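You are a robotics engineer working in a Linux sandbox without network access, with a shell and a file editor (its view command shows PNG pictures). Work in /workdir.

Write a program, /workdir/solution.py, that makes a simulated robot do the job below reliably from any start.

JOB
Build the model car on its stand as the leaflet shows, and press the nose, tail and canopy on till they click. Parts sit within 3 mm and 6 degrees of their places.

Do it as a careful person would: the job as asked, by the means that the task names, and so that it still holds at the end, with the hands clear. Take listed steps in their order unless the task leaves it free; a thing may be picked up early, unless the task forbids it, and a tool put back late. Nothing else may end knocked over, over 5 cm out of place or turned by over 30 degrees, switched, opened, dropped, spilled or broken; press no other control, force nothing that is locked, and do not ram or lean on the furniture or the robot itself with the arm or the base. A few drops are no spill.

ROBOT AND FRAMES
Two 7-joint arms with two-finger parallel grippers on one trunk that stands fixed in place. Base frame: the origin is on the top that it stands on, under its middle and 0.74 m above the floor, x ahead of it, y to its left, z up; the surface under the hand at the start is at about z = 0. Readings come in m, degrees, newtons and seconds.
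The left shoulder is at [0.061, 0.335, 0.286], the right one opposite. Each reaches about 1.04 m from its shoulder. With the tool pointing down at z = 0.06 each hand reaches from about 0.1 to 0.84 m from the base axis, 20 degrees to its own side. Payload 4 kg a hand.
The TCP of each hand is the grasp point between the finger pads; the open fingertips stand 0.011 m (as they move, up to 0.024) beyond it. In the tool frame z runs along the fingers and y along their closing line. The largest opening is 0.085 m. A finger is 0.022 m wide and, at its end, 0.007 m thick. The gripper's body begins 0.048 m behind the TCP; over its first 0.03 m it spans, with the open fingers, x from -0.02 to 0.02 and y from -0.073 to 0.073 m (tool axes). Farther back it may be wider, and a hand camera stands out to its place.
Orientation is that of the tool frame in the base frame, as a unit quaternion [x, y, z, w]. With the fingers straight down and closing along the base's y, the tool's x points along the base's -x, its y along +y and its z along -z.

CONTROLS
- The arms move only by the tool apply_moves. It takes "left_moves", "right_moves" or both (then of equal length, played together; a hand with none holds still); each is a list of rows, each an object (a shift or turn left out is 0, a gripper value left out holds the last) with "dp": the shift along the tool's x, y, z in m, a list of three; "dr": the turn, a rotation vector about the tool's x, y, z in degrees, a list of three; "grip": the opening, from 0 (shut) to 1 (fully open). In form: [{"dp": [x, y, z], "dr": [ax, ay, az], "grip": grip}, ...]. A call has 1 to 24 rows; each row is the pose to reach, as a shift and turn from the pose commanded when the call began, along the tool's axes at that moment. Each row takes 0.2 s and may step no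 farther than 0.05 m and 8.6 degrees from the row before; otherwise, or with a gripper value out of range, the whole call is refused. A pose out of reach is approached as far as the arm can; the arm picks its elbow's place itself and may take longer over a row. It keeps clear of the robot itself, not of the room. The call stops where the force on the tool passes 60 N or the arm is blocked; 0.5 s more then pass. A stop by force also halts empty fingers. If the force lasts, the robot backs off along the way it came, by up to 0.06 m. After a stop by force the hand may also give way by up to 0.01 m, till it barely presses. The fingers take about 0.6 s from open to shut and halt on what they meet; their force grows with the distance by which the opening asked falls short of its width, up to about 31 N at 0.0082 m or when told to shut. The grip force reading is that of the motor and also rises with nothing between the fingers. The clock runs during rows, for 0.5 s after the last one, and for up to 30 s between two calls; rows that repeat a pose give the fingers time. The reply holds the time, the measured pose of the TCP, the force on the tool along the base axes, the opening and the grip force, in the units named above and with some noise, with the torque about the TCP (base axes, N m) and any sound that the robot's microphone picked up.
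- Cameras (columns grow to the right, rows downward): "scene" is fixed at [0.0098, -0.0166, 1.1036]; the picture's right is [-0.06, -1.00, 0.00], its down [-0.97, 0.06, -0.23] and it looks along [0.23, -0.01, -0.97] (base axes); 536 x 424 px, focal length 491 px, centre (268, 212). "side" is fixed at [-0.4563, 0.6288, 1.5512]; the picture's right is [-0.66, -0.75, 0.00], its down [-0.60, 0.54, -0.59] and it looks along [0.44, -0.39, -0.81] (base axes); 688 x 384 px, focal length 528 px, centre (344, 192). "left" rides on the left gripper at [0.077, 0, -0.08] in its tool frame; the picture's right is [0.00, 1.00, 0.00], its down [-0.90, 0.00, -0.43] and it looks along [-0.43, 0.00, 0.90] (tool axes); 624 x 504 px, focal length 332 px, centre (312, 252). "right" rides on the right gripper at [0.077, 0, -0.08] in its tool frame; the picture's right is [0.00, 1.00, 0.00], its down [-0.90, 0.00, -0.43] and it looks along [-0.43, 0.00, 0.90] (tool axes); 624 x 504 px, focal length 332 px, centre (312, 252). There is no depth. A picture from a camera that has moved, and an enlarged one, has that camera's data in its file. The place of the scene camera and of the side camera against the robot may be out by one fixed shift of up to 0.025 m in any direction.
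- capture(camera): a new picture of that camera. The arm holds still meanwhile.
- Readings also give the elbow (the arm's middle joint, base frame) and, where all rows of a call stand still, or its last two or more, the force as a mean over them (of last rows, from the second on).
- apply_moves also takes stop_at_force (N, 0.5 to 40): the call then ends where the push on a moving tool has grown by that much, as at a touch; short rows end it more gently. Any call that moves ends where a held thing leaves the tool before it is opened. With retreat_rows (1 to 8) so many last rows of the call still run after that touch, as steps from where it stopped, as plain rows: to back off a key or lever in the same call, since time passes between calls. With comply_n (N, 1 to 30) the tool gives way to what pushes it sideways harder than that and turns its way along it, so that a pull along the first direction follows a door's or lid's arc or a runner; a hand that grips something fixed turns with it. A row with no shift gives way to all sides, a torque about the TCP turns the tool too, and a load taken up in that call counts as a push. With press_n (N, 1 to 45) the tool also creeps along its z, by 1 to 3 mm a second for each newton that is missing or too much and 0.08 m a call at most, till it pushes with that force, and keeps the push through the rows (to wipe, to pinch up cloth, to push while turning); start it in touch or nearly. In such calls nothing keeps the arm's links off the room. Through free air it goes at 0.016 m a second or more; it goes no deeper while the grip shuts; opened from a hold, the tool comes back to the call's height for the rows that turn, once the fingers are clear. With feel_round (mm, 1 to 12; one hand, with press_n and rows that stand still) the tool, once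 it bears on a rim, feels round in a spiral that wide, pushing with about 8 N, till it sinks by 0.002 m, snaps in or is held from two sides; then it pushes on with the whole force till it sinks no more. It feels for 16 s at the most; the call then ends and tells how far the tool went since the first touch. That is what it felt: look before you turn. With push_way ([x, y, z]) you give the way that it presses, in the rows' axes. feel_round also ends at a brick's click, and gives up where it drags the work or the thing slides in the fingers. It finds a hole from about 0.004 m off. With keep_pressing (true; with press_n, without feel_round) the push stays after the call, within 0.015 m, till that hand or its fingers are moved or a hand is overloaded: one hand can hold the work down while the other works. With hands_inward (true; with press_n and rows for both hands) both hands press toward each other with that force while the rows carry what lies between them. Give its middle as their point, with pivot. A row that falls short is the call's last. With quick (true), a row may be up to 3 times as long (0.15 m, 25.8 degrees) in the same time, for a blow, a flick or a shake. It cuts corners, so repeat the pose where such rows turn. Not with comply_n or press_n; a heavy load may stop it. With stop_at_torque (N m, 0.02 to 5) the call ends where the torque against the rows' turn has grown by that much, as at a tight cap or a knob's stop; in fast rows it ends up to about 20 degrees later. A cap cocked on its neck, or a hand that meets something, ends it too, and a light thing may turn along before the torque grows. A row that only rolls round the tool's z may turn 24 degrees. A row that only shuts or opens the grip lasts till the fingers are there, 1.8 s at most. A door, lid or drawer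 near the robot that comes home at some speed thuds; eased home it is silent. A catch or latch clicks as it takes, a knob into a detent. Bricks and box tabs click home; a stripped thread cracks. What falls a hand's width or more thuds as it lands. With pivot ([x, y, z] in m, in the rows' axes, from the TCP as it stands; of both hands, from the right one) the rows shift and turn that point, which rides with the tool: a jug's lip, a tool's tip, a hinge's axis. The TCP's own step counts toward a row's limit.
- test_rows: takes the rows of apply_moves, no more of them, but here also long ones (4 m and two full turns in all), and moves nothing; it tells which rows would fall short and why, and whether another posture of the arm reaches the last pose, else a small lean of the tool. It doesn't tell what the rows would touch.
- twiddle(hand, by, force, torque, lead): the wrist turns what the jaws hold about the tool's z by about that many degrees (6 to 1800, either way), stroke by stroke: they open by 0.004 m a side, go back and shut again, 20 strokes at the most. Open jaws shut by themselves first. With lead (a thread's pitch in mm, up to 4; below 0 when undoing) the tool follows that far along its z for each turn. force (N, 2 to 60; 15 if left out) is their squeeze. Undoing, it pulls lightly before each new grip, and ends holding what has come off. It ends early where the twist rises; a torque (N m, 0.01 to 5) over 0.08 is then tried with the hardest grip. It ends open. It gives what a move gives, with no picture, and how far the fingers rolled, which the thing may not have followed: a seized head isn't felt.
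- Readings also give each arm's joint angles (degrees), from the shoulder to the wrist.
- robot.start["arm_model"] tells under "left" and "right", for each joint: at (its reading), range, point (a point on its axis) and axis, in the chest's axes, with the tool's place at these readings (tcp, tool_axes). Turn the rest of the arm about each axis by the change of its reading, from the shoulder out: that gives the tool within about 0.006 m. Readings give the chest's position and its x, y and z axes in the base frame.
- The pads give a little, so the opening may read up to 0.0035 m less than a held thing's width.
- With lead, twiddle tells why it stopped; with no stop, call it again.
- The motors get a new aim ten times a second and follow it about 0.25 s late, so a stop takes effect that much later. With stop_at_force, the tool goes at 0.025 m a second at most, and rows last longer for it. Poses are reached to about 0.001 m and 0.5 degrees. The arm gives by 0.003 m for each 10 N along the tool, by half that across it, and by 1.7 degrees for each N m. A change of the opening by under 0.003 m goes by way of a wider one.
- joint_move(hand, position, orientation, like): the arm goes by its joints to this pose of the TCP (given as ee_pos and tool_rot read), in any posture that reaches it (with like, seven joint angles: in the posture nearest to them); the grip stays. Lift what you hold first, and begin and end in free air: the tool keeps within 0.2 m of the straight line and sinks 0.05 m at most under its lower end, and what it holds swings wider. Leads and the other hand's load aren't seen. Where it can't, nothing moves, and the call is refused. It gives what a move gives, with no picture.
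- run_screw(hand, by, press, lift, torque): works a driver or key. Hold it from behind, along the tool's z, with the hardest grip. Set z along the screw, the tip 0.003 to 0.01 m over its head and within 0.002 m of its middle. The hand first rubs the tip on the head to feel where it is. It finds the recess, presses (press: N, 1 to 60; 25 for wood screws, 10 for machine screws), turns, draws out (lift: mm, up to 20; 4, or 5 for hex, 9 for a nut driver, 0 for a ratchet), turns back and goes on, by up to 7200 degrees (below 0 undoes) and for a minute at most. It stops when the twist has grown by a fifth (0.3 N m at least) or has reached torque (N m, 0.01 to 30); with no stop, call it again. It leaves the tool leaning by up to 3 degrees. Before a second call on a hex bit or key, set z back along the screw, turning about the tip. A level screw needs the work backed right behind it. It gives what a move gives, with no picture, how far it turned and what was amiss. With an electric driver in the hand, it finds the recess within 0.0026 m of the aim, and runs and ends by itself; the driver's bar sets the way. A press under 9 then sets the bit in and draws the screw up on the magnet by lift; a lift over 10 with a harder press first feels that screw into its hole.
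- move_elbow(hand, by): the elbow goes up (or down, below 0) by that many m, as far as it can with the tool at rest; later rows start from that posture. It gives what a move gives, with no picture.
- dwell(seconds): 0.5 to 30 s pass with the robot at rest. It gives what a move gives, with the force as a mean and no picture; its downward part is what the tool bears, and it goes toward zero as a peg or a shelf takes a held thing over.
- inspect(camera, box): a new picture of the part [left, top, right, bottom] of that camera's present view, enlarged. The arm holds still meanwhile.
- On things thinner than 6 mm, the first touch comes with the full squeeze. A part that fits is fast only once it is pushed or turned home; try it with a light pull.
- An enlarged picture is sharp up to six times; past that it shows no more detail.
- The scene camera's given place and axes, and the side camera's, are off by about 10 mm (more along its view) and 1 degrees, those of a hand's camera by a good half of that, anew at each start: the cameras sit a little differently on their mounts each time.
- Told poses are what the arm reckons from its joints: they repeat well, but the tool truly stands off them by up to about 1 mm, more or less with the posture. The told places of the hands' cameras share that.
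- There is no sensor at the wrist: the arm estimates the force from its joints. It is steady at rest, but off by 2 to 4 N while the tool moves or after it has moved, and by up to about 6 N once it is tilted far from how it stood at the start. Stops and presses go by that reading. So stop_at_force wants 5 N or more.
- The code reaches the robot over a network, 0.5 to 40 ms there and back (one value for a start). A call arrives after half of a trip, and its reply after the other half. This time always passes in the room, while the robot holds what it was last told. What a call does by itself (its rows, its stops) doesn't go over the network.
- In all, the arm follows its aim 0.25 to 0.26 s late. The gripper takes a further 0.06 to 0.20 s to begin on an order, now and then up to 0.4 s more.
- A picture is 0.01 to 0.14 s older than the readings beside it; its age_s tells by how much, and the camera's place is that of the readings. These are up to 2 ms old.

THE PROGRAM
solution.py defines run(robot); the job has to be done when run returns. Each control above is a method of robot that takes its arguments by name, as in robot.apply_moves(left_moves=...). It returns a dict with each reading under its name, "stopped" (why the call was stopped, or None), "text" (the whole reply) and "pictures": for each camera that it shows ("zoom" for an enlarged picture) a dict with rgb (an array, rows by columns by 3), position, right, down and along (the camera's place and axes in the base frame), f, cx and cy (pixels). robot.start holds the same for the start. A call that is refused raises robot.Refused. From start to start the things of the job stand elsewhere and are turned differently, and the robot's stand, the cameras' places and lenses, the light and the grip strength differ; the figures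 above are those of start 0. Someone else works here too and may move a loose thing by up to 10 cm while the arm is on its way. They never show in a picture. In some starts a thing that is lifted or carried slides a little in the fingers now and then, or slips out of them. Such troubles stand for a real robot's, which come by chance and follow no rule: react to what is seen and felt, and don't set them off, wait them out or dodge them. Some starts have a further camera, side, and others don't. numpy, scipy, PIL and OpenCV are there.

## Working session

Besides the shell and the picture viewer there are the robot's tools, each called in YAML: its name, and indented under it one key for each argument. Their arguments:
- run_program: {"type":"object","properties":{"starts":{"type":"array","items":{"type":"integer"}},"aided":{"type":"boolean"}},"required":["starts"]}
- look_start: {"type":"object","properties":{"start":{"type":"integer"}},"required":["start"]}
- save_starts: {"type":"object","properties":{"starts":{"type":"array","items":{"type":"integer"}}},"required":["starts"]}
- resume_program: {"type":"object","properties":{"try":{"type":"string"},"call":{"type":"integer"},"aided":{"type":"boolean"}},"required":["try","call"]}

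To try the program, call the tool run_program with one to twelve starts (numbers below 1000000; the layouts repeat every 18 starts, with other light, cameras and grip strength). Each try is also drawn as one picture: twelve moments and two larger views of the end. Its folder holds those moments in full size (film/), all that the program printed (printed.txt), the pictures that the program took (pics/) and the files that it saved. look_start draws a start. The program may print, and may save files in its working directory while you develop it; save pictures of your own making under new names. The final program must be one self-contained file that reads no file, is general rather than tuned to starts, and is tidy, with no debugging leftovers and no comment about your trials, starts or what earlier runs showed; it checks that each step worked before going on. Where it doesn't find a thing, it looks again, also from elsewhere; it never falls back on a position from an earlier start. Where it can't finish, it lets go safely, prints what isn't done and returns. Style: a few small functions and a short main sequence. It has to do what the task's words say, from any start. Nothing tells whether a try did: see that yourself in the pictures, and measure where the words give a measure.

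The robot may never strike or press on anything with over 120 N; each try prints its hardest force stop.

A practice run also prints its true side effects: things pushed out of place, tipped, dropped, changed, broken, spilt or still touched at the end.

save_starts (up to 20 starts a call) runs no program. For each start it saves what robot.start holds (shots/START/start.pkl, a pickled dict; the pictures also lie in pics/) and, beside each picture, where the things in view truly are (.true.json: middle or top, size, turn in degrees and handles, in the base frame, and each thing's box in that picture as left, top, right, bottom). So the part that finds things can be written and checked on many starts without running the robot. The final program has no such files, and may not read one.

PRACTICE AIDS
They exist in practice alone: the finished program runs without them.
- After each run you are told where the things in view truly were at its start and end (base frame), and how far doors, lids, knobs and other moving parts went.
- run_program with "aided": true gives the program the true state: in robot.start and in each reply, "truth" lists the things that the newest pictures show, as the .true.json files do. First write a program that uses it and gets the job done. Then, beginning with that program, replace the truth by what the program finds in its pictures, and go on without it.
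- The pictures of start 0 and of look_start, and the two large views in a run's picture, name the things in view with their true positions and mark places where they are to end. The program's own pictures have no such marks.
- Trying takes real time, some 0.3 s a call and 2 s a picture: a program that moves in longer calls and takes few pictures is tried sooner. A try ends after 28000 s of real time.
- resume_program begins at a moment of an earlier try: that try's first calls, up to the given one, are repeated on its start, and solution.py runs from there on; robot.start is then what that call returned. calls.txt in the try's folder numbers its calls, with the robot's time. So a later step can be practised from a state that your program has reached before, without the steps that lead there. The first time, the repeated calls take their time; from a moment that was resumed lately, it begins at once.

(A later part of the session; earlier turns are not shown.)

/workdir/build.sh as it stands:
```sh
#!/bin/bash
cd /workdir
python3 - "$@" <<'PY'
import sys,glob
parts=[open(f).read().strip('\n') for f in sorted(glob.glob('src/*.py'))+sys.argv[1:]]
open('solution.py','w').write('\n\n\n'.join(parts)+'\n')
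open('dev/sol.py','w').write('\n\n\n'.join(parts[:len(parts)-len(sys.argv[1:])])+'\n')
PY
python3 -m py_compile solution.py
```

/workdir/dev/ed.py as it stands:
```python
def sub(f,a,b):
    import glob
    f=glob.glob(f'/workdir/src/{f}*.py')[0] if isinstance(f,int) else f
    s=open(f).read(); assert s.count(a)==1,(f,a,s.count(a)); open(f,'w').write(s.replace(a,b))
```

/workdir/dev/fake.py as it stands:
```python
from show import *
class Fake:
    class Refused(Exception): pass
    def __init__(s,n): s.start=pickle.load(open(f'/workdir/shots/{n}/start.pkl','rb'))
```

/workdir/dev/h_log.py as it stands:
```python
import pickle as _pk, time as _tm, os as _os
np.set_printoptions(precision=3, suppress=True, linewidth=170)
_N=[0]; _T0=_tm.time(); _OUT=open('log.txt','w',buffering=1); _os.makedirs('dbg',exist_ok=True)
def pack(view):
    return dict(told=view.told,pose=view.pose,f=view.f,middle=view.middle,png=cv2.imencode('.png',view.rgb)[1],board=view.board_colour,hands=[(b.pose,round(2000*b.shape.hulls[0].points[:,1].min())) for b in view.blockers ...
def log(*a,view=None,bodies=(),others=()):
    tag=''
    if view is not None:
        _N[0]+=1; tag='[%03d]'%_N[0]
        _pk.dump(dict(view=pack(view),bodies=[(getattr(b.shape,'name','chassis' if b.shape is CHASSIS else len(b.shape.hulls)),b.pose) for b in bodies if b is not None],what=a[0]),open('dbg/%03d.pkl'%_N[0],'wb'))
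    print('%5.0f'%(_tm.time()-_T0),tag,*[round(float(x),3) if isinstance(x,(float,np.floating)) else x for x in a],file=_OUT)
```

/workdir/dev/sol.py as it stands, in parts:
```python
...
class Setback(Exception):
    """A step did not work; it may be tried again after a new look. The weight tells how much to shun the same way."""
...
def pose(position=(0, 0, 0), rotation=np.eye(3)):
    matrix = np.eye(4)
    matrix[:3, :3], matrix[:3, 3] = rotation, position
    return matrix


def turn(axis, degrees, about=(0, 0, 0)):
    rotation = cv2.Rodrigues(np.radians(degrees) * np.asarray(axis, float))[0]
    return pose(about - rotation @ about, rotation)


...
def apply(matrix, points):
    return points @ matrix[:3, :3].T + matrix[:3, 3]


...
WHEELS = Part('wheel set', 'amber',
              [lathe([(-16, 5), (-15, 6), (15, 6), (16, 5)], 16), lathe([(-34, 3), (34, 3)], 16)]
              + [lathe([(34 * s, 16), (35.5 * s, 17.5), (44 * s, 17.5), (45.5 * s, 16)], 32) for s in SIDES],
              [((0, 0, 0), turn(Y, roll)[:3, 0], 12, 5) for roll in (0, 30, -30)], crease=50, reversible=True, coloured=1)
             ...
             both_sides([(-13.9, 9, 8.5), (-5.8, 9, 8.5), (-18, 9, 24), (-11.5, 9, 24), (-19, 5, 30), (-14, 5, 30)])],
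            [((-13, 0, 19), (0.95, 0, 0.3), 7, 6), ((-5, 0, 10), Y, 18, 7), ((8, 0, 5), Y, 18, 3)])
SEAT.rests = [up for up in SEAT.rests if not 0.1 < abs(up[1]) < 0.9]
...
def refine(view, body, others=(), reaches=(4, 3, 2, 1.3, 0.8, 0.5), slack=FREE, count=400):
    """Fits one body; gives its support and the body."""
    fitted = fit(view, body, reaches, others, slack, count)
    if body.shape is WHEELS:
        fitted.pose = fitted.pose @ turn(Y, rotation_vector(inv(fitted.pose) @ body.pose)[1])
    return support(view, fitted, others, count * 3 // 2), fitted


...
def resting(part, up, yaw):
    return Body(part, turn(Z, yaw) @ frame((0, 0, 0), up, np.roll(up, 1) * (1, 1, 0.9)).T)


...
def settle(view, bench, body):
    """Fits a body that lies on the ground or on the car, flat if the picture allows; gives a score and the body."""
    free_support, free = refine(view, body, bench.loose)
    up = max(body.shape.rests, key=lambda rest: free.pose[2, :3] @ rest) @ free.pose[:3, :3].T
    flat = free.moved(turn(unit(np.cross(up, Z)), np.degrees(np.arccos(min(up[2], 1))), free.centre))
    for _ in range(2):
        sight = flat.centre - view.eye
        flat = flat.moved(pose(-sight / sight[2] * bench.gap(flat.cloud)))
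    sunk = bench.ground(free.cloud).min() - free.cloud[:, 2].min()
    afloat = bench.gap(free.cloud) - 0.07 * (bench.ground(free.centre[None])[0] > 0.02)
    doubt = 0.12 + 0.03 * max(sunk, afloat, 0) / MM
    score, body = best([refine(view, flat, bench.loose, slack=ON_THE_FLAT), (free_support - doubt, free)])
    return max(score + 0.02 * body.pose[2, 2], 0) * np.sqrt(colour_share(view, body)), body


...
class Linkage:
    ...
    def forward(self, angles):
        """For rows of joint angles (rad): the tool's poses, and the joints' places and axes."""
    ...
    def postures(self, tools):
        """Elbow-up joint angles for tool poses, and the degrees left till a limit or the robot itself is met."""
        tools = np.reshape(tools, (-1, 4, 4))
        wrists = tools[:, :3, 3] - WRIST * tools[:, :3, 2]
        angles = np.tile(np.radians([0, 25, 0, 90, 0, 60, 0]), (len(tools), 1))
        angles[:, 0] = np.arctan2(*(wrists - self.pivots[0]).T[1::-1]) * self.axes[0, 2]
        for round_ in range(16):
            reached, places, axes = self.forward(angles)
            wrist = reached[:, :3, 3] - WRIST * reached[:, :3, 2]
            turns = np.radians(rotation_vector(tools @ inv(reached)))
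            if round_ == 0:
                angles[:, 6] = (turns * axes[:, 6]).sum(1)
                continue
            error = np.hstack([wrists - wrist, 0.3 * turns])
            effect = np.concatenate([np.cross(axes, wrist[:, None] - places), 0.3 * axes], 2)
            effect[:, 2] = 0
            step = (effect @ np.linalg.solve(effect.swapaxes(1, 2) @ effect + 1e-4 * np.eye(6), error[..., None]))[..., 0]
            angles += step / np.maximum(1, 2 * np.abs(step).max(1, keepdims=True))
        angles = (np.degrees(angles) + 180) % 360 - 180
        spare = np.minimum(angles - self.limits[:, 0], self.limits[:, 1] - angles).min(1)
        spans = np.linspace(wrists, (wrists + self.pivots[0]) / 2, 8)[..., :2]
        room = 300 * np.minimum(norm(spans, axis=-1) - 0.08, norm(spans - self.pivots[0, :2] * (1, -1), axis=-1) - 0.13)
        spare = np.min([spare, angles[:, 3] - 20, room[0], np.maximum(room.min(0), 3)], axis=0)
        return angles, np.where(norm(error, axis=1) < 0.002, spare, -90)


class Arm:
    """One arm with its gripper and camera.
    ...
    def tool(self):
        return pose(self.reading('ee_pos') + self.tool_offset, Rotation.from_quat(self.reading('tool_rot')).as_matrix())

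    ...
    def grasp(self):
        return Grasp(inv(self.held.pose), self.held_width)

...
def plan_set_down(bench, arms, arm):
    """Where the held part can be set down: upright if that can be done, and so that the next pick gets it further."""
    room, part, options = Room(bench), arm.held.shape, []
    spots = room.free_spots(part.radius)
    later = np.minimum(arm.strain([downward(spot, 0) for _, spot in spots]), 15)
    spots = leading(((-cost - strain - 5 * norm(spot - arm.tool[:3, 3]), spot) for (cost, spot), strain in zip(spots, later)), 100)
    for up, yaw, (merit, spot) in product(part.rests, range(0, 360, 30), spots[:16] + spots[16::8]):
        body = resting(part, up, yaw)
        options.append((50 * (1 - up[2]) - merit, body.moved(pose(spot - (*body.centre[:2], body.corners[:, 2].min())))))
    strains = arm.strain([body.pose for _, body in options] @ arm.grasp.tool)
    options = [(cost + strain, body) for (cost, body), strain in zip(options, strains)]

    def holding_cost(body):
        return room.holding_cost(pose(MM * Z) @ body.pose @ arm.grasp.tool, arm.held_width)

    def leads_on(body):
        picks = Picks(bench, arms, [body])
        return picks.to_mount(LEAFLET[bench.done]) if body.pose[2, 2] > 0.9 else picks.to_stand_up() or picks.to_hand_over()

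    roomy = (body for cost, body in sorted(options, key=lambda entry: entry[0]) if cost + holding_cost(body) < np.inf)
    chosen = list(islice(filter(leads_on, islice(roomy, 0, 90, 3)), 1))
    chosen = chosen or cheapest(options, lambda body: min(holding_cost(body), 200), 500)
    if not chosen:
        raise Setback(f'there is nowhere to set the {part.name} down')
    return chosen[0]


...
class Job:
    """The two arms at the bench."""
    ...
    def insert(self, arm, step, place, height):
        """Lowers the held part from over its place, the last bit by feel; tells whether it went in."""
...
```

View /workdir/v/a.png

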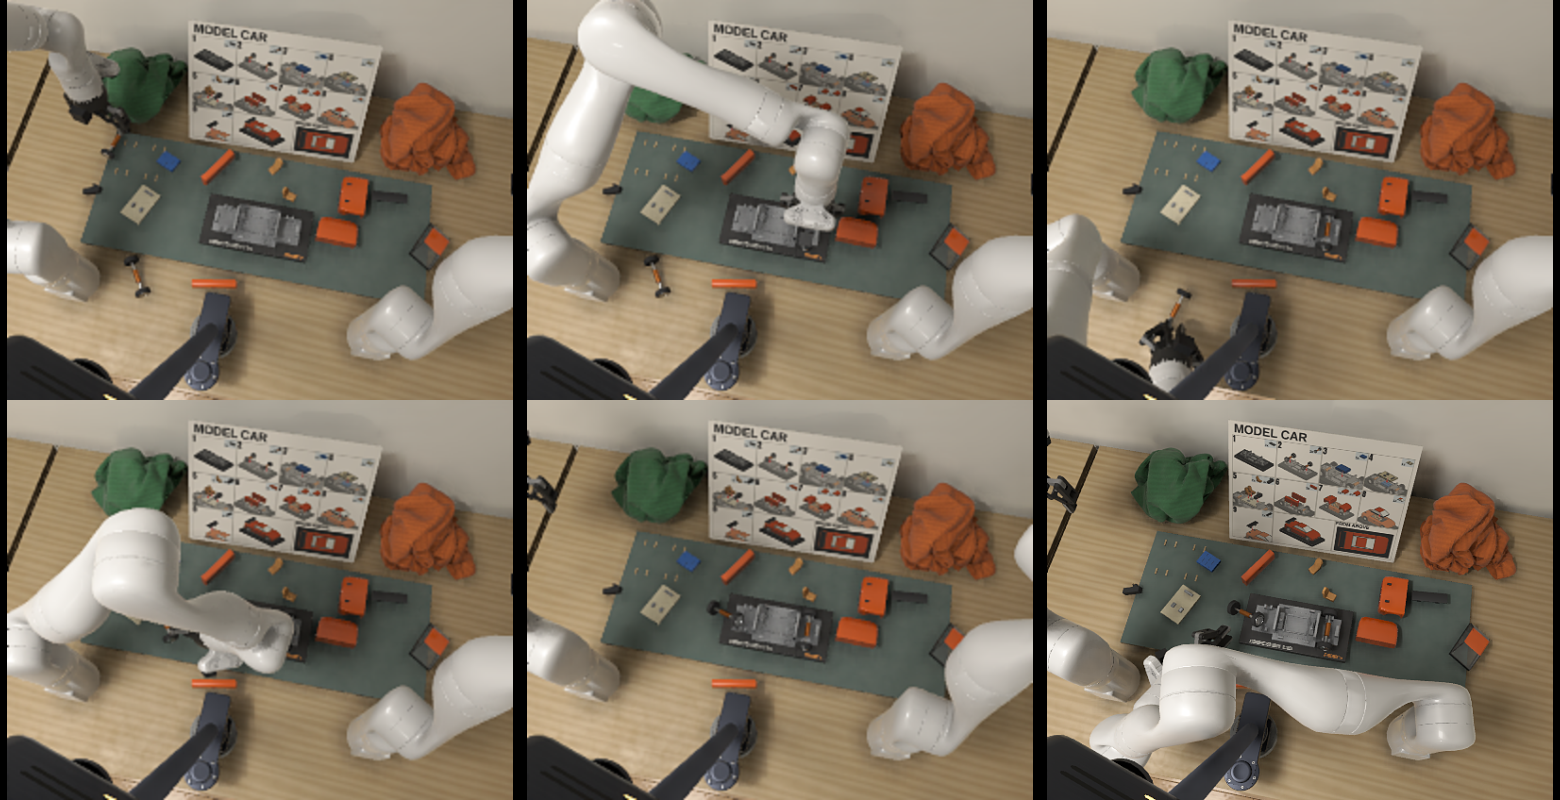

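```bash
cd /workdir && cat > /tmp/k.py <<'E'
import sys; sys.path.insert(0,'/workdir/dev')
from fake import *
import re
job=Job(Fake(0)); A={a.name:a for a in job.arms}
seen=set()
for d in sorted(glob.glob('/workdir/runs/01[5-9]_*')+glob.glob('/workdir/runs/02*')):
    if not os.path.exists(d+'/log.txt'): continue
    prev=''
    for l in open(d+'/log.txt'):
        if ' short ' in l and ('out of reach' in prev or 'stopped' not in prev):
            n=l.split()[2]
            if n not in A: continue
            q=np.array(list(map(float,re.findall(r'\[([^\]]*)\]',l)[1].split())))
            key=(d,tuple((q/8).round()))
            if key in seen or len(q)!=7: continue
            seen.add(key)
            T,P,_=A[n].linkage.forward(np.radians(q)[None]); T=T[0]
            print(d[14:],n[0],q.round(0),'tool',T[:3,3].round(2),'wr',(T[:3,3]-.31*T[:3,2]).round(2),'cam',apply(T,np.array([.09,0,-.1])).round(2),'el',P[0,3].round(2))
        prev=l
E
python3 /tmp/k.py | sed -E 's/ +/ /g; s/\[ /[/g; s/\. / /g'
```

```text
015_start11 l [101 21 36 82 144 -40 -138.] tool [0.18 -0.33 0.41] wr [0.17 -0.1 0.63] cam [0.17 -0.32 0.55] el [0.04 0.18 0.68]
016_start19 r [75 67 -2 2 2 111 -59.] tool [0.23 0.33 0.26] wr [0.23 0.33 0.57] cam [0.32 0.35 0.36] el [0.16 0.04 0.45]
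016_start19 r [78 68 -10 2 10 110 -75.] tool [0.19 0.34 0.25] wr [0.19 0.34 0.56] cam [0.28 0.35 0.35] el [0.14 0.05 0.45]
016_start19 r [79 68 -10 1 10 111 -77.] tool [0.19 0.34 0.25] wr [0.19 0.34 0.56] cam [0.28 0.35 0.35] el [0.14 0.05 0.45]
018_start34 r [38 74 -8 22 -29 117 2.] tool [0.38 0.14 0.17] wr [0.61 0.12 0.38] cam [0.5 0.21 0.2 ] el [0.38 -0.09 0.4 ]
018_start34 r [34 78 -45 17 2 118 -6.] tool [0.39 0.14 0.18] wr [0.62 0.12 0.38] cam [0.5 0.21 0.21] el [0.4 -0.11 0.38]
021_start71 l [49 39 -13 78 13 78 13.] tool [0.35 -0.04 0.18] wr [0.36 -0.12 0.48] cam [0.37 -0.15 0.25] el [0.24 0.14 0.62]
022_start22 l [64 68 -52 28 48 93 93.] tool [0.25 -0.33 0.16] wr [0.25 -0.33 0.47] cam [0.16 -0.33 0.26] el [0.23 -0.02 0.45]
022_start22 l [74 69 -33 1 32 110 -74.] tool [0.25 -0.33 0.24] wr [0.25 -0.33 0.55] cam [0.34 -0.33 0.34] el [0.18 -0.04 0.44]
022_start63 r [-39 -15 -34 145 -34 20 64.] tool [0.35 -0.31 0.21] wr [0.2 -0.31 0.48] cam [0.37 -0.26 0.34] el [-0.03 -0.26 0.69]
023_start2 r [-92 -70 -86 73 94 -92 -175.] tool [0.39 0.22 0.17] wr [0.36 0.14 0.47] cam [0.46 0.22 0.28] el [0.06 0.07 0.42]
023_start2 r [-92 -72 -81 73 90 -96 -176.] tool [0.39 0.22 0.18] wr [0.36 0.14 0.47] cam [0.46 0.22 0.29] el [0.06 0.07 0.41]
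023_start2 r [-92 -73 -79 72 89 -98 -176.] tool [0.38 0.22 0.18] wr [0.36 0.14 0.48] cam [0.46 0.22 0.29] el [0.06 0.07 0.4 ]
023_start6 r [-2 56 -85 145 -49 -69 75.] tool [0.36 0.03 0.19] wr [0.2 -0.17 0.37] cam [0.33 0.02 0.32] el [0.41 -0.35 0.52]
027_start72 l [61 65 -49 42 40 71 9.] tool [0.23 -0.39 0.15] wr [0.24 -0.31 0.45] cam [0.22 -0.45 0.27] el [0.25 0 0.47]
028_start75 r [19 13 44 141 -36 19 -77.] tool [0.35 -0.42 0.12] wr [0.28 -0.4 0.42] cam [0.27 -0.48 0.21] el [0.15 -0.31 0.7 ]
028_start98 l [58 24 -58 111 24 81 -8.] tool [0.07 0.08 0.22] wr [-0.01 -0.01 0.51] cam [0 -0.02 0.28] el [0.15 0.2 0.67]
028_start98 l [131 32 11 123 6 64 54.] tool [0.01 0.16 0.12] wr [-0.14 0.03 0.36] cam [-0.12 0.13 0.15] el [-0.08 0.16 0.64]
```

```bash
cd /workdir && for r in 028_start92 027_start74 019_start38 016_start20 015_start2 020_start2; do n=$(grep -n "PLAN seat" runs/$r/log.txt | head -1 | cut -d: -f1); [ -n "$n" ] && echo == $r && sed -n "$((n)),$((n+22))p" runs/$r/log.txt | grep -vE " elbow |survey| car | held |mounted|lowered" | sed -E 's/ +/ /g; s/(\.[0-9]{3})[0-9]+/\1/g' | cut -c1-130 | head -13; done
```

```text
== 028_start92
 740 PLAN seat left 7.907 0.018 [ 0.001 0. -1. ] 0 324.2
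 749 [073] before pick 0.963 [-0.314 0.235 0. ] [ 0. -0. 0.005]
 752 gripped 0.0 0.018 17.4 [-0.7 0.3 2.7] [-0.694 -0.297 1.612]
 753 SETBACK the seat was not caught
 762 [075] found seat 0.866 [0.48 0.384 0.027] [-0. 0. 1.]
 763 PLAN seat left 5.229 0.018 [ 0.001 0. -1. ] 0 346.0
 770 [076] before pick 0.918 [-4.326 3.574 0. ] [ 0. -0. 30.978]
 770 SETBACK the seat lies otherwise
 771 PLAN seat left 5.229 0.018 [ 0.001 0. -1. ] 0 358.5
 778 [077] before pick 1.014 [-0.156 0.053 -0. ] [-0. -0. -0.063]
 783 gripped 0.018 0.018 26.8 [-0.8 0.3 -0.1] [-0.095 -0.081 -0.186]
== 027_start74
 793 PLAN seat left 7.907 0.018 [ 0.001 0. -1. ] 0 400.1
 801 [074] before pick 0.965 [-0.881 0.509 0. ] [ 0. -0. -0.07]
 808 gripped 0.0 0.018 13.2 [-1.9 1.1 4.4] [-0.807 0.482 1.614]
 811 SETBACK the seat was not caught
 823 [076] found seat 0.888 [0.478 0.383 0.027] [-0. -0. 1.]
 825 PLAN seat left 7.357 0.018 [-0.258 0. -0.966] 0 423.1
 833 [077] before pick 0.994 [-0.094 0.395 0. ] [ 0. -0. -0.184]
 837 gripped 0.018 0.018 22.8 [-2.7 1.7 0.9] [ 0.392 0.165 -0.262]
 884 PLAN seat left 4.045 0.018 [-0.867 0. 0.499] 1 462.5
== 016_start20
 310 PLAN seat left 7.907 0.018 [ 0.001 0. -1. ] 0 287.3
 314 [066] before pick 0.988 [0.102 0.444 0. ] [ 0. -0. 0.033]
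 317 gripped 0.0 0.018 26.2 [ 1.2 -0.3 6. ] [-0.973 0.693 1.155]
 320 SETBACK the seat was not caught
 324 [068] found seat 0.879 [0.477 0.382 0.027] [-0. -0. 1.]
 325 PLAN seat left 7.357 0.018 [-0.258 0. -0.966] 0 307.7
 329 [069] before pick 0.992 [-0.039 0.335 0. ] [ 0. -0. -0.106]
 332 gripped 0.018 0.018 35.7 [0.7 0. 2.6] [-0.074 -0.585 0.43 ]
 338 SETBACK the seat slipped out of the fingers
 343 [072] found seat 0.948 [0.43 0.23 0.027] [ 0. -0. 1.]
 343 PLAN seat left 2.9 0.018 [ 0.001 0. -1. ] 0 333.7
 346 [073] before pick 0.99 [0.043 0.1 0. ] [ 0. -0. -0.143]
 351 gripped 0.018 0.018 35.6 [ 0.1 -0.5 3. ] [ 0.335 -0.507 -0.238]
== 015_start2
 1271 PLAN seat left 5.623 0.018 [ 0.001 0. -1. ] 0 968.0
 1276 [188] before pick 1.029 [ 0.588 -0.447 0. ] [ 0. -0. 0.013]
 1280 gripped 0.018 0.018 32.7 [ 0.3 0.6 -1. ] [-0.173 -0.057 -0.186]
 1303 PLAN seat left 4.045 0.018 [-0.867 0. 0.499] 1 999.9
 1307 [196] before pick 0.917 [ 0.506 -0.712 0. ] [ 0.104 -0. 0.017]
 1312 gripped 0.018 0.018 32.6 [ 2.1 0.4 -0.7] [-0.224 0.41 -0.177]
 1319 swing [-18.403 3.666 0. 114.079 0.033 62.197 18.376] [ 79.5 -18.9 79.7 108.9 19.4 75.3 -5.5]
 1331 gripped 0.007 0.007 32.3 [-2.6 -0.7 0.6] [ 0.046 0.13 -0.214]
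```

```bash
cd /workdir && PYTHONPATH=dev python3 - <<'E'
from ed import sub
sub(2,"((8, 0, 5), Y, 18, 3)]","((8, 0, 5), Y, 18, 2.5)]")
sub(4,'''    free_support, free = refine(view, body, bench.loose)
''','''    if body.shape is WHEELS:
        body = replace(body, pose=body.pose @ turn(Y, np.degrees(np.arctan2(body.pose[2, 0], body.pose[2, 2]))))
    free_support, free = refine(view, body, bench.loose)
''')
sub(5,"""        room = 300 * np.minimum(norm(spans, axis=-1) - 0.08, norm(spans - self.pivots[0, :2] * (1, -1), axis=-1) - 0.13)
""","""        from_trunk, from_other_arm = np.maximum(spans, (0, -np.inf)), spans - self.pivots[0, :2] * (1, -1)
        room = 300 * np.minimum(norm(from_trunk, axis=-1) - 0.08, norm(from_other_arm, axis=-1) - 0.13)
""")
sub(7,"""    for up, yaw, (merit, spot) in product(part.rests, range(0, 360, 30), spots[:16] + spots[16::8]):
        body = resting(part, up, yaw)
        options.append((50 * (1 - up[2]) - merit, body""","""    ups = [(50 * (1 - up[2]), up) for up in part.rests] + [(150, -arm.grasp.tool[:3, 2])]
    for (cost, up), yaw, (merit, spot) in product(ups, range(0, 360, 30), spots[:16] + spots[16::8]):
        body = resting(part, up, yaw)
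        options.append((cost - merit, body""")
sub(7,'''"""Where the held part can be set down: upright if that can be done, and so that the next pick gets it further."""''','''"""Where to set the held part down so that the next pick gets it further: upright, else on a side, else as it hangs."""''')
E
./build.sh dev/h_log.py; cat dev/t_mc.py; cat dev/h_drop.py
```

```text
from t_plan import *
from multiprocessing import Pool
import collections
def rest_on(B,b):
    """lowest centre over leans about the nearest board edge"""
    opts=[]
    for ax in (X,Y):
        for lean in range(-36,37,2):
            c=b.moved(turn(ax,lean,b.centre)); c=c.moved(pose(-Z*B.gap(c.cloud))); opts.append((c.centre[2]+1e-6*abs(lean),ax,lean,c))
    def descend(ax):
        L=[o for o in opts if o[1] is ax]; i=18
        while True:
            j=min((k for k in (i-1,i,i+1) if 0<=k<len(L)),key=lambda k:L[k][0])
            if j==i: return L[i]
            i=j
    return min(descend(X),descend(Y),key=lambda o:o[0])[3]
JOBS={}; NEAR=os.environ.get('NEAR')
def one(a):
    seed,upright=a; rng=np.random.default_rng(seed); s=[3,3,3,0,8,11][seed%6]; k=[1,2,3,5,6,8,9,10,11,12][seed//6%10]
    if s not in JOBS: JOBS[s]=make(s)
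    job=JOBS[s]; B=job.bench; st=LEAFLET[k]; B.done=k
    while True:
        x,y=rng.uniform(-0.23,0.22),rng.uniform(-0.5,0.5)
        if NEAR: x,y=rng.uniform(-0.12,0.12),rng.uniform(-0.18,0.18)
        ups=[u for u in st.part.rests if (u[2]>0.9)==upright] or [Z]
        b=resting(st.part,ups[rng.integers(len(ups))],rng.uniform(0,360)); b=b.moved(pose(np.array([x,y,0.1])+B.car[:3,3]-b.centre))
        far=b.corners[:,0].max()-B.car[0,3]
        if B.ground(b.cloud).max()>0.02 and not NEAR or far>(0.21 if abs(y)<0.22 else 0.25) or min(norm(b.cloud[:,:2]-c,axis=1).min() for c in ((0,0),(.06,.335),(.06,-.335)))<0.06: continue
        b=rest_on(B,b)
        if b.clearance(B.built.cloud)>-1e-3: break
    B.loose=[b]
    for arm in job.arms: arm.held=None
    try: o=play(job,st)
    except Setback: o=st.part.name+':X!!'
    return seed,s,o,round(x,2),round(y,2),b.pose[2,:3].round(2),round(np.degrees(np.arctan2(b.pose[1,0],b.pose[0,0])))
if __name__=='__main__':
    seeds=range(int(sys.argv[2])) if len(sys.argv)==3 else map(int,sys.argv[3:])
    res=Pool(2).map(one,[(i,sys.argv[1]=='up') for i in seeds],3)
    bad=[r for r in res if '!!' in r[2]]
    for r in sorted(bad,key=lambda r:r[2])[:16]: print(*r)
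    print(len(bad),'of',len(res),'DRAG',sum('DRAG' in r[2] for r in res),'SKEW',sum('SKEW' in r[2] for r in res),collections.Counter(r[2][:5] for r in bad)); print(*[r[0] for r in bad])
_START = int(_os.getcwd().rsplit('start', 1)[1]); _RNG = np.random.default_rng(_START)
_carry = Job.carry_out
def carry(self, step):
    self.shove = self.drop = None
    if _START % 4 == 0:
        if _RNG.random() < 0.6:
            self.shove = pose(_RNG.uniform(0.008, 0.1) * unit(_RNG.normal(size=3) * (0.5, 1, 0))) @ turn(Z, _RNG.uniform(-15, 15) * _RNG.integers(2), self.bench.car[:3, 3])
    elif _RNG.random() < 0.15 + 0.04 * self.bench.done:
        self.drop = pose(_RNG.choice([0, 0.02, 0.06]) * _RNG.uniform(-1, 1, 3) * (1, 1, 0))
    _carry(self, step)
Job.carry_out = carry
_mount = Job.mount
def mount(self, arm, step):
    if self.shove is not None and plan_mount(self.bench, arm, step):
        log('SHOVE', (self.shove @ self.bench.car - self.bench.car)[:3, 3] / MM, rotation_vector(self.shove))
        self.bench.car, self.shove = self.shove @ self.bench.car, None
    return _mount(self, arm, step)
Job.mount = mount
_insert = Job.insert
def insert(self, arm, step, place, height):
    if self.drop is not None:
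        drop, self.drop = self.drop, None
        arm.glide([drop @ arm.aim])
        arm.held = None
        arm.follow([arm.aim] * 2, arm.held_width + 0.01)
        log('DROP', step.part.name, drop[:3, 3] / MM)
        raise Setback('let fall')
    return _insert(self, arm, step, place, height)
Job.insert = insert
ATTEMPTS = 9
```

```bash
cd /workdir && export OMP_NUM_THREADS=1; time python3 dev/t_mc.py up 360; time python3 dev/t_mc.py side 120
```

```text
136 8 cabin:NONE!! -0.17 -0.43 [0. 0. 1.] 42
97 3 nose:NONE!! -0.22 -0.45 [0. 0. 1.] 126
2 of 360 DRAG 2 SKEW 5 Counter({'nose:': 1, 'cabin': 1})
97 136
0 of 120 DRAG 1 SKEW 5 Counter()

real	1m36.076s
user	3m8.969s
sys	0m0.515s

real	2m8.994s
user	4m10.841s
sys	0m0.684s
```

```bash
cd /workdir && cat > dev/h_slip.py <<'E'
_START = int(_os.getcwd().rsplit('start', 1)[1]); _RNG = np.random.default_rng(_START + 1000 * int(_os.getcwd().rsplit('/', 1)[1][:3])); _LEFT = [0]
_carry = Job.carry_out
def carry(self, step):
    _LEFT[0] = 2
    _carry(self, step)
Job.carry_out = carry
_follow = Arm.follow
def follow(self, path, opening=None, **options):
    hits = np.flatnonzero(_RNG.random(len(path)) < (0.022 if self.held and self.held.shape is WHEELS else 0.011))
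    if self.held and opening is None and _LEFT[0] and len(hits):
        _LEFT[0] -= 1
        _follow(self, path[:hits[0] + 1], None, **options)
        name, self.held = self.held.shape.name, None
        _follow(self, [self.aim] * 2, self.held_width + 0.005)
        log('DROP', name, self.tool[:3, 3])
        raise Setback(f'the {name} slipped out of the fingers')
    return _follow(self, path, opening, **options)
Arm.follow = follow
E
./build.sh dev/h_log.py dev/h_slip.py
```

```text
(no output)
```

run_program:
  starts: [8,4,2,9,12,14,15,16]
  aided: true

```text
start 8: the program ran to its end; ended at 1645 s after 660 calls; force stops 0; side effects: none; picture: runs/029_start8/film.png
truly, at the start (base frame, m): wheel set middle [0.408, 0.342, 0.03], turned 77.0 degrees; model seat middle [0.35, -0.105, 0.027], turned -108.0 degrees; side panel middle [0.384, 0.076, 0.03], turned -31.0 degrees; wheel set middle [0.091, 0.2, 0.018], turned 125.0 degrees; model seat middle [0.416, -0.061, 0.027], turned 145.0 degrees; side panel middle [0.105, 0.024, 0.018], turned -80.0 degrees; battery block middle [0.383, 0.202, 0.017], turned 66.0 degrees; cabin floor middle [0.261, 0.239, 0.02], turned -23.0 degrees; dashboard middle [0.276, 0.366, 0.018], turned -173.0 degrees; rear wing middle [0.387, -0.342, 0.021], turned -175.0 degrees; car nose middle [0.279, -0.23, 0.03], turned -1.0 degrees; car tail middle [0.37, -0.255, 0.033], turned -90.0 degrees; canopy middle [0.286, -0.449, 0.026], turned 153.0 degrees; car leaflet middle [0.563, -0.037, 0.133], turned -89.0 degrees; orange t-shirt middle [0.565, -0.402, 0.044], its own corners (two of the hem, then the upper outer ends) [[0.471, -0.41, 0.003], [0.576, -0.383, 0.002], [0.484, -0.531, 0.012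], [0.496, -0.342, 0.001]], the middle of its top edge [0.675, -0.434, 0.004], 12% lying open; green t-shirt middle [0.576, 0.329, 0.046], its own corners (two of the hem, then the upper outer ends) [[0.675, 0.287, 0.002], [0.643, 0.305, 0.002], [0.673, 0.369, 0.031], [0.672, 0.355, 0.004]], the middle of its top edge [0.518, 0.351, 0.079], 13% lying open
truly, at the end (base frame, m): wheel set middle [0.484, 0.219, 0.017], turned 148.0 degrees; model seat middle [0.35, -0.105, 0.027], turned -108.0 degrees; side panel middle [0.384, 0.076, 0.03], turned -31.0 degrees; wheel set middle [0.255, -0.116, 0.046], turned -90.0 degrees; model seat middle [0.416, -0.061, 0.027], turned 145.0 degrees; side panel middle [0.105, 0.024, 0.018], turned -80.0 degrees; battery block middle [0.382, 0.203, 0.017], turned 67.0 degrees; cabin floor middle [0.261, 0.239, 0.02], turned -23.0 degrees; dashboard middle [0.276, 0.366, 0.018], turned -173.0 degrees; rear wing middle [0.387, -0.342, 0.021], turned -175.0 degrees; car nose middle [0.279, -0.23, 0.03], turned -1.0 degrees; car tail middle [0.37, -0.255, 0.033], turned -90.0 degrees; canopy middle [0.286, -0.449, 0.026], turned 153.0 degrees; green t-shirt middle [0.576, 0.329, 0.046], its own corners (two of the hem, then the upper outer ends) [[0.675, 0.287, 0.002], [0.643, 0.305, 0.002], [0.673, 0.369, 0.031], [0.672, 0.355, 0.004]], the middle of its top edge [0.518, 0.35, 0.079], 13% lying open; orange t-shirt middle [0.565, -0.402, 0.044], its own corners (two of the hem, then the upper outer ends) [[0.471, -0.41, 0.003], [0.576, -0.383, 0.002], [0.484, -0.531, 0.012], [0.496, -0.342, 0.001]], the middle of its top edge [0.675, -0.434, 0.004], 12% lying open
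Stopped: no wheel set is to be seen. Not mounted: wheel set, battery block, cabin floor, seat, seat, dashboard, side panel, side panel, nose, tail, canopy, rear wing.

start 4: the program ran to its end; ended at 1184 s after 557 calls; force stops 0; side effects: none; picture: runs/029_start4/film.png
truly, at the start (base frame, m): wheel set middle [0.419, 0.253, 0.018], turned -38.0 degrees; model seat middle [0.4, 0.006, 0.027], turned 109.0 degrees; side panel middle [0.322, -0.01, 0.03], turned -19.0 degrees; wheel set middle [0.205, -0.098, 0.03], turned -177.0 degrees; model seat middle [0.32, 0.119, 0.027], turned 146.0 degrees; side panel middle [0.162, -0.406, 0.024], turned 45.0 degrees; battery block middle [0.116, -0.098, 0.005], turned -49.0 degrees; cabin floor middle [0.26, 0.214, 0.018], turned 109.0 degrees; dashboard middle [0.341, 0.2, 0.022], turned 171.0 degrees; rear wing middle [0.444, -0.252, 0.021], turned 103.0 degrees; car nose middle [0.443, -0.578, 0.03], turned -174.0 degrees; car tail middle [0.389, -0.454, 0.033], turned -90.0 degrees; canopy middle [0.28, -0.403, 0.027], turned -120.0 degrees; orange t-shirt middle [0.615, -0.552, 0.044], its own corners (two of the hem, then the upper outer ends) [[0.521, -0.56, 0.003], [0.625, -0.533, 0.002], [0.534, -0.681, 0.012], [0.546, -0.493, 0.001]], the middle of its top edge [0.725, -0.584, 0.004], 12% lying open; car leaflet middle [0.629, -0.202, 0.133], turned -91.0 degrees; chassis stand middle [0.305, -0.195, 0.04], turned -90.0 degrees
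truly, at the end (base frame, m): wheel set middle [0.305, -0.123, 0.046], turned -90.0 degrees; model seat middle [0.317, -0.182, 0.073], turned -90.0 degrees; side panel middle [0.343, -0.196, 0.058], turned 90.0 degrees; wheel set middle [0.305, -0.267, 0.046], turned -90.0 degrees; model seat middle [0.294, -0.182, 0.073], turned -90.0 degrees; side panel middle [0.267, -0.196, 0.058], turned -90.0 degrees; battery block middle [0.305, -0.195, 0.045], turned 90.0 degrees; cabin floor middle [0.305, -0.195, 0.058], turned -90.0 degrees; dashboard middle [0.305, -0.225, 0.068], turned -90.0 degrees; rear wing middle [0.305, -0.102, 0.084], turned -90.0 degrees; car nose middle [0.305, -0.274, 0.058], turned -90.0 degrees; car tail middle [0.305, -0.116, 0.061], turned -90.0 degrees; canopy middle [0.305, -0.195, 0.083], turned -90.0 degrees; green t-shirt middle [0.627, 0.179, 0.046], its own corners (two of the hem, then the upper outer ends) [[0.725, 0.136, 0.002], [0.693, 0.155, 0.002], [0.724, 0.219, 0.031], [0.723, 0.205, 0.004]], the middle of its top edge [0.568, 0.2, 0.079], 13% lying open; orange t-shirt middle [0.615, -0.552, 0.044], its own corners (two of the hem, then the upper outer ends) [[0.521, -0.56, 0.003], [0.625, -0.533, 0.002], [0.534, -0.681, 0.012], [0.546, -0.493, 0.001]], the middle of its top edge [0.725, -0.584, 0.004], 12% lying open
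The car is built.

start 2: the program ran to its end; ended at 1245 s after 578 calls; force stops 0; side effects: none; picture: runs/029_start2/film.png
truly, at the start (base frame, m): wheel set middle [0.428, 0.521, 0.024], turned -165.0 degrees; model seat middle [0.478, 0.384, 0.027], turned 168.0 degrees; side panel middle [0.472, 0.156, 0.03], turned 76.0 degrees; wheel set middle [0.301, 0.402, 0.03], turned 6.0 degrees; model seat middle [0.166, 0.288, 0.014], turned 13.0 degrees; side panel middle [0.167, 0.001, 0.018], turned 106.0 degrees; battery block middle [0.327, 0.549, 0.005], turned 128.0 degrees; cabin floor middle [0.153, 0.404, 0.008], turned 103.0 degrees; dashboard middle [0.164, 0.183, 0.01], turned -93.0 degrees; rear wing middle [0.332, -0.21, 0.021], turned -160.0 degrees; car nose middle [0.227, -0.123, 0.03], turned 178.0 degrees; car tail middle [0.454, -0.151, 0.033], turned 39.0 degrees; canopy middle [0.208, -0.236, 0.027], turned 162.0 degrees; car leaflet middle [0.627, 0.113, 0.133], turned -89.0 degrees; chassis stand middle [0.305, 0.105, 0.04], turned -90.0 degrees; coupe board middle [0.345, 0.105, 0.008], turned -90.0 degrees
truly, at the end (base frame, m): wheel set middle [0.305, 0.033, 0.046], turned -90.0 degrees; model seat middle [0.317, 0.119, 0.073], turned -90.0 degrees; side panel middle [0.343, 0.105, 0.058], turned 90.0 degrees; wheel set middle [0.306, 0.177, 0.046], turned -89.0 degrees; model seat middle [0.294, 0.119, 0.073], turned -90.0 degrees; side panel middle [0.267, 0.106, 0.058], turned -89.0 degrees; battery block middle [0.305, 0.105, 0.045], turned -90.0 degrees; cabin floor middle [0.305, 0.105, 0.058], turned -90.0 degrees; dashboard middle [0.306, 0.076, 0.068], turned -90.0 degrees; rear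 wing middle [0.305, 0.199, 0.084], turned 90.0 degrees; car nose middle [0.305, 0.026, 0.058], turned -90.0 degrees; car tail middle [0.305, 0.184, 0.061], turned -90.0 degrees; canopy middle [0.305, 0.105, 0.083], turned -89.0 degrees; green t-shirt middle [0.627, 0.479, 0.046], its own corners (two of the hem, then the upper outer ends) [[0.725, 0.436, 0.002], [0.693, 0.455, 0.002], [0.724, 0.519, 0.031], [0.723, 0.505, 0.004]], the middle of its top edge [0.568, 0.5, 0.079], 13% lying open; orange t-shirt middle [0.615, -0.252, 0.044], its own corners (two of the hem, then the upper outer ends) [[0.521, -0.26, 0.003], [0.625, -0.233, 0.002], [0.534, -0.381, 0.012], [0.546, -0.193, 0.001]], the middle of its top edge [0.725, -0.284, 0.004], 12% lying open
The car is built.

start 9: the program ran to its end; ended at 1517 s after 676 calls; force stops 0; side effects: none; picture: runs/029_start9/film.png
truly, at the start (base frame, m): wheel set middle [0.48, 0.376, 0.024], turned -13.0 degrees; model seat middle [0.398, -0.087, 0.027], turned 34.0 degrees; side panel middle [0.264, 0.304, 0.03], turned 85.0 degrees; wheel set middle [0.144, 0.228, 0.018], turned -120.0 degrees; model seat middle [0.159, 0.149, 0.015], turned 58.0 degrees; side panel middle [0.466, -0.022, 0.03], turned 88.0 degrees; battery block middle [0.328, 0.377, 0.011], turned 93.0 degrees; cabin floor middle [0.181, 0.348, 0.017], turned -24.0 degrees; dashboard middle [0.181, 0.071, 0.018], turned 110.0 degrees; rear wing middle [0.146, -0.248, 0.009], turned 152.0 degrees; car nose middle [0.422, -0.343, 0.03], turned 73.0 degrees; car tail middle [0.409, -0.235, 0.033], turned -168.0 degrees; canopy middle [0.339, -0.47, 0.023], turned 156.0 degrees; car leaflet middle [0.622, -0.056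, 0.133], turned -92.0 degrees; green t-shirt middle [0.626, 0.329, 0.046], its own corners (two of the hem, then the upper outer ends) [[0.725, 0.287, 0.002], [0.693, 0.305, 0.002], [0.723, 0.369, 0.031], [0.722, 0.355, 0.004]], the middle of its top edge [0.568, 0.351, 0.079], 13% lying open; chassis stand middle [0.305, -0.045, 0.04], turned -90.0 degrees
truly, at the end (base frame, m): wheel set middle [0.304, -0.117, 0.046], turned -90.0 degrees; model seat middle [0.317, -0.031, 0.073], turned -90.0 degrees; side panel middle [0.267, -0.044, 0.058], turned -90.0 degrees; wheel set middle [0.304, 0.027, 0.046], turned 90.0 degrees; model seat middle [0.294, -0.031, 0.073], turned -90.0 degrees; side panel middle [0.343, -0.045, 0.058], turned 90.0 degrees; battery block middle [0.305, -0.044, 0.045], turned 90.0 degrees; cabin floor middle [0.305, -0.044, 0.058], turned -90.0 degrees; dashboard middle [0.305, -0.074, 0.068], turned -90.0 degrees; rear wing middle [0.305, 0.049, 0.084], turned 90.0 degrees; car nose middle [0.305, -0.123, 0.058], turned -90.0 degrees; car tail middle [0.305, 0.035, 0.061], turned -90.0 degrees; canopy middle [0.305, -0.044, 0.083], turned -90.0 degrees; green t-shirt middle [0.626, 0.329, 0.046], its own corners (two of the hem, then the upper outer ends) [[0.725, 0.287, 0.002], [0.693, 0.305, 0.002], [0.723, 0.369, 0.031], [0.722, 0.355, 0.004]], the middle of its top edge [0.568, 0.351, 0.079], 13% lying open; orange t-shirt middle [0.615, -0.402, 0.044], its own corners (two of the hem, then the upper outer ends) [[0.521, -0.41, 0.003], [0.626, -0.383, 0.002], [0.534, -0.531, 0.012], [0.546, -0.342, 0.001]], the middle of its top edge [0.725, -0.434, 0.004], 12% lying open
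The car is built.

start 12: the program ran to its end; ended at 1663 s after 757 calls; force stops 0; side effects: none; picture: runs/029_start12/film.png
truly, at the start (base frame, m): wheel set middle [0.438, 0.449, 0.018], turned -93.0 degrees; model seat middle [0.447, 0.134, 0.027], turned 168.0 degrees; side panel middle [0.161, 0.187, 0.008], turned -80.0 degrees; wheel set middle [0.449, 0.045, 0.03], turned -59.0 degrees; model seat middle [0.447, 0.191, 0.027], turned -125.0 degrees; side panel middle [0.424, -0.388, 0.03], turned -118.0 degrees; battery block middle [0.267, 0.205, 0.017], turned -94.0 degrees; cabin floor middle [0.27, 0.391, 0.02], turned 113.0 degrees; dashboard middle [0.18, 0.391, 0.018], turned -110.0 degrees; rear wing middle [0.436, -0.289, 0.021], turned -73.0 degrees; car nose middle [0.142, -0.006, 0.018], turned -1.0 degrees; car tail middle [0.214, -0.194, 0.033], turned 163.0 degrees; canopy middle [0.414, -0.177, 0.027], turned -16.0 degrees; car leaflet middle [0.621, -0.014, 0.133], turned -90.0 degrees; coupe board middle [0.345, 0.005, 0.008], turned -90.0 degrees; chassis stand middle [0.305, 0.005, 0.04], turned -90.0 degrees
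truly, at the end (base frame, m): wheel set middle [0.305, 0.077, 0.046], turned -90.0 degrees; model seat middle [0.294, 0.019, 0.073], turned -90.0 degrees; side panel middle [0.267, 0.005, 0.058], turned -90.0 degrees; wheel set middle [0.304, -0.067, 0.046], turned 90.0 degrees; model seat middle [0.316, 0.019, 0.073], turned -90.0 degrees; side panel middle [0.343, 0.005, 0.058], turned 90.0 degrees; battery block middle [0.305, 0.005, 0.045], turned -90.0 degrees; cabin floor middle [0.305, 0.005, 0.058], turned -90.0 degrees; dashboard middle [0.305, -0.025, 0.068], turned -90.0 degrees; rear wing middle [0.305, 0.099, 0.084], turned -90.0 degrees; car nose middle [0.305, -0.074, 0.058], turned -90.0 degrees; car tail middle [0.305, 0.084, 0.061], turned -90.0 degrees; canopy middle [0.305, 0.005, 0.083], turned -90.0 degrees; green t-shirt middle [0.626, 0.379, 0.046], its own corners (two of the hem, then the upper outer ends) [[0.725, 0.337, 0.002], [0.693, 0.355, 0.002], [0.723, 0.419, 0.031], [0.722, 0.405, 0.004]], the middle of its top edge [0.568, 0.401, 0.079], 13% lying open; orange t-shirt middle [0.615, -0.352, 0.044], its own corners (two of the hem, then the upper outer ends) [[0.521, -0.36, 0.003], [0.626, -0.333, 0.002], [0.534, -0.481, 0.012], [0.546, -0.292, 0.001]], the middle of its top edge [0.725, -0.384, 0.004], 12% lying open
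The car is built.

start 14: the program ran to its end; ended at 1970 s after 851 calls; force stops 0; side effects: none; picture: runs/029_start14/film.png
truly, at the start (base frame, m): wheel set middle [0.39, 0.375, 0.024], turned -6.0 degrees; model seat middle [0.465, 0.208, 0.027], turned 16.0 degrees; side panel middle [0.458, 0.051, 0.03], turned 8.0 degrees; wheel set middle [0.151, 0.325, 0.018], turned 155.0 degrees; model seat middle [0.285, 0.295, 0.027], turned 62.0 degrees; side panel middle [0.436, -0.027, 0.03], turned -12.0 degrees; battery block middle [0.456, 0.403, 0.017], turned -9.0 degrees; cabin floor middle [0.289, 0.416, 0.017], turned 55.0 degrees; dashboard middle [0.237, 0.187, 0.022], turned -177.0 degrees; rear wing middle [0.401, -0.347, 0.021], turned -166.0 degrees; car nose middle [0.145, -0.021, 0.018], turned 49.0 degrees; car tail middle [0.437, -0.107, 0.033], turned -98.0 degrees; canopy middle [0.293, -0.297, 0.027], turned -19.0 degrees; chassis stand middle [0.305, 0.005, 0.04], turned -90.0 degrees; coupe board middle [0.345, 0.005, 0.008], turned -90.0 degrees; green t-shirt middle [0.626, 0.379, 0.046], its own corners (two of the hem, then the upper outer ends) [[0.725, 0.337, 0.002], [0.693, 0.355, 0.002], [0.723, 0.419, 0.031], [0.722, 0.405, 0.004]], the middle of its top edge [0.568, 0.401, 0.079], 13% lying open
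truly, at the end (base frame, m): wheel set middle [0.299, -0.066, 0.046], turned -90.0 degrees; model seat middle [0.311, 0.019, 0.073], turned -90.0 degrees; side panel middle [0.261, 0.006, 0.058], turned -90.0 degrees; wheel set middle [0.299, 0.078, 0.046], turned 90.0 degrees; model seat middle [0.288, 0.019, 0.073], turned -90.0 degrees; side panel middle [0.337, 0.006, 0.058], turned 90.0 degrees; battery block middle [0.299, 0.006, 0.045], turned 90.0 degrees; cabin floor middle [0.299, 0.005, 0.058], turned -90.0 degrees; dashboard middle [0.299, -0.024, 0.068], turned -91.0 degrees; rear wing middle [0.299, 0.099, 0.084], turned -90.0 degrees; car nose middle [0.299, -0.073, 0.058], turned -90.0 degrees; car tail middle [0.299, 0.085, 0.061], turned -90.0 degrees; canopy middle [0.299, 0.006, 0.083], turned -90.0 degrees; green t-shirt middle [0.626, 0.379, 0.046], its own corners (two of the hem, then the upper outer ends) [[0.725, 0.337, 0.002], [0.693, 0.355, 0.002], [0.723, 0.419, 0.031], [0.722, 0.405, 0.004]], the middle of its top edge [0.568, 0.401, 0.079], 13% lying open; orange t-shirt middle [0.615, -0.352, 0.044], its own corners (two of the hem, then the upper outer ends) [[0.521, -0.36, 0.003], [0.626, -0.333, 0.002], [0.534, -0.481, 0.012], [0.546, -0.292, 0.001]], the middle of its top edge [0.725, -0.384, 0.004], 12% lying open
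The car is built.

start 15: the program ran to its end; ended at 1440 s after 580 calls; force stops 0; side effects: none; picture: runs/029_start15/film.png
truly, at the start (base frame, m): wheel set middle [0.398, 0.422, 0.024], turned -168.0 degrees; model seat middle [0.208, -0.143, 0.027], turned -140.0 degrees; side panel middle [0.449, 0.191, 0.03], turned 110.0 degrees; wheel set middle [0.135, 0.253, 0.018], turned 94.0 degrees; model seat middle [0.388, 0.167, 0.027], turned -90.0 degrees; side panel middle [0.476, -0.029, 0.03], turned -117.0 degrees; battery block middle [0.198, 0.188, 0.017], turned 88.0 degrees; cabin floor middle [0.32, 0.325, 0.02], turned -90.0 degrees; dashboard middle [0.252, 0.375, 0.022], turned 15.0 degrees; rear wing middle [0.491, -0.389, 0.016], turned 180.0 degrees; car nose middle [0.162, -0.034, 0.024], turned -129.0 degrees; car tail middle [0.457, -0.263, 0.033], turned 48.0 degrees; canopy middle [0.263, -0.253, 0.027], turned 88.0 degrees; car leaflet middle [0.627, 0.019, 0.133], turned -90.0 degrees; chassis stand middle [0.305, 0.005, 0.04], turned -90.0 degrees; coupe board middle [0.345, 0.005, 0.008], turned -90.0 degrees
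truly, at the end (base frame, m): wheel set middle [0.306, -0.067, 0.046], turned -90.0 degrees; model seat middle [0.316, 0.018, 0.073], turned -90.0 degrees; side panel middle [0.449, 0.191, 0.03], turned 110.0 degrees; wheel set middle [0.305, 0.077, 0.046], turned 89.0 degrees; model seat middle [0.293, 0.018, 0.073], turned -90.0 degrees; side panel middle [0.476, -0.029, 0.03], turned -117.0 degrees; battery block middle [0.305, 0.005, 0.045], turned -90.0 degrees; cabin floor middle [0.305, 0.005, 0.058], turned -90.0 degrees; dashboard middle [0.305, -0.025, 0.068], turned -90.0 degrees; rear wing middle [0.491, -0.389, 0.016], turned 180.0 degrees; car nose middle [0.162, -0.034, 0.024], turned -129.0 degrees; car tail middle [0.457, -0.263, 0.033], turned 48.0 degrees; canopy middle [0.263, -0.253, 0.027], turned 88.0 degrees; green t-shirt middle [0.626, 0.379, 0.046], its own corners (two of the hem, then the upper outer ends) [[0.725, 0.337, 0.002], [0.693, 0.355, 0.002], [0.723, 0.419, 0.031], [0.722, 0.405, 0.004]], the middle of its top edge [0.568, 0.401, 0.079], 13% lying open; orange t-shirt middle [0.615, -0.352, 0.044], its own corners (two of the hem, then the upper outer ends) [[0.521, -0.36, 0.003], [0.626, -0.333, 0.002], [0.534, -0.481, 0.012], [0.546, -0.292, 0.001]], the middle of its top edge [0.725, -0.384, 0.004], 12% lying open
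Stopped: the dashboard cannot be gripped where it lies. Not mounted: dashboard, side panel, side panel, nose, tail, canopy, rear wing.

start 16: the program ran to its end; ended at 2848 s after 1214 calls; force stops 0; side effects: none; picture: runs/029_start16/film.png
truly, at the start (base frame, m): wheel set middle [0.453, 0.294, 0.029], turned 36.0 degrees; model seat middle [0.419, -0.068, 0.027], turned 81.0 degrees; side panel middle [0.475, 0.077, 0.03], turned -81.0 degrees; wheel set middle [0.333, 0.278, 0.03], turned 16.0 degrees; model seat middle [0.169, 0.334, 0.015], turned 28.0 degrees; side panel middle [0.404, -0.176, 0.03], turned 168.0 degrees; battery block middle [0.482, 0.195, 0.017], turned 117.0 degrees; cabin floor middle [0.31, 0.396, 0.02], turned 119.0 degrees; dashboard middle [0.155, 0.237, 0.01], turned 73.0 degrees; rear wing middle [0.464, -0.407, 0.016], turned 131.0 degrees; car nose middle [0.24, -0.188, 0.03], turned 32.0 degrees; car tail middle [0.462, -0.308, 0.033], turned -79.0 degrees; canopy middle [0.223, -0.315, 0.027], turned -13.0 degrees; orange t-shirt middle [0.615, -0.352, 0.044], its own corners (two of the hem, then the upper outer ends) [[0.521, -0.36, 0.003], [0.626, -0.333, 0.002], [0.534, -0.481, 0.012], [0.546, -0.292, 0.001]], the middle of its top edge [0.725, -0.384, 0.004], 12% lying open; green t-shirt middle [0.626, 0.379, 0.046], its own corners (two of the hem, then the upper outer ends) [[0.725, 0.337, 0.002], [0.693, 0.355, 0.002], [0.723, 0.419, 0.031], [0.722, 0.405, 0.004]], the middle of its top edge [0.568, 0.401, 0.079], 13% lying open; car leaflet middle [0.628, 0.015, 0.133], turned -89.0 degrees
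truly, at the end (base frame, m): wheel set middle [0.304, -0.067, 0.046], turned -90.0 degrees; model seat middle [0.317, 0.018, 0.073], turned -90.0 degrees; side panel middle [0.475, 0.077, 0.03], turned -81.0 degrees; wheel set middle [0.305, 0.077, 0.046], turned 90.0 degrees; model seat middle [0.294, 0.018, 0.073], turned -91.0 degrees; side panel middle [0.404, -0.176, 0.03], turned 168.0 degrees; battery block middle [0.305, 0.005, 0.045], turned 90.0 degrees; cabin floor middle [0.305, 0.005, 0.058], turned -90.0 degrees; dashboard middle [0.277, 0.068, 0.064], turned -56.0 degrees; rear wing middle [0.464, -0.407, 0.016], turned 131.0 degrees; car nose middle [0.24, -0.188, 0.03], turned 32.0 degrees; car tail middle [0.462, -0.308, 0.033], turned -79.0 degrees; canopy middle [0.223, -0.315, 0.027], turned -13.0 degrees; green t-shirt middle [0.626, 0.379, 0.046], its own corners (two of the hem, then the upper outer ends) [[0.725, 0.337, 0.002], [0.693, 0.355, 0.002], [0.723, 0.419, 0.031], [0.722, 0.405, 0.004]], the middle of its top edge [0.568, 0.401, 0.079], 13% lying open; orange t-shirt middle [0.615, -0.352, 0.044], its own corners (two of the hem, then the upper outer ends) [[0.521, -0.36, 0.003], [0.626, -0.333, 0.002], [0.534, -0.481, 0.012], [0.546, -0.292, 0.001]], the middle of its top edge [0.725, -0.384, 0.004], 12% lying open
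Stopped: the dashboard does not sit in its place. Not mounted: dashboard, side panel, side panel, nose, tail, canopy, rear wing.
```

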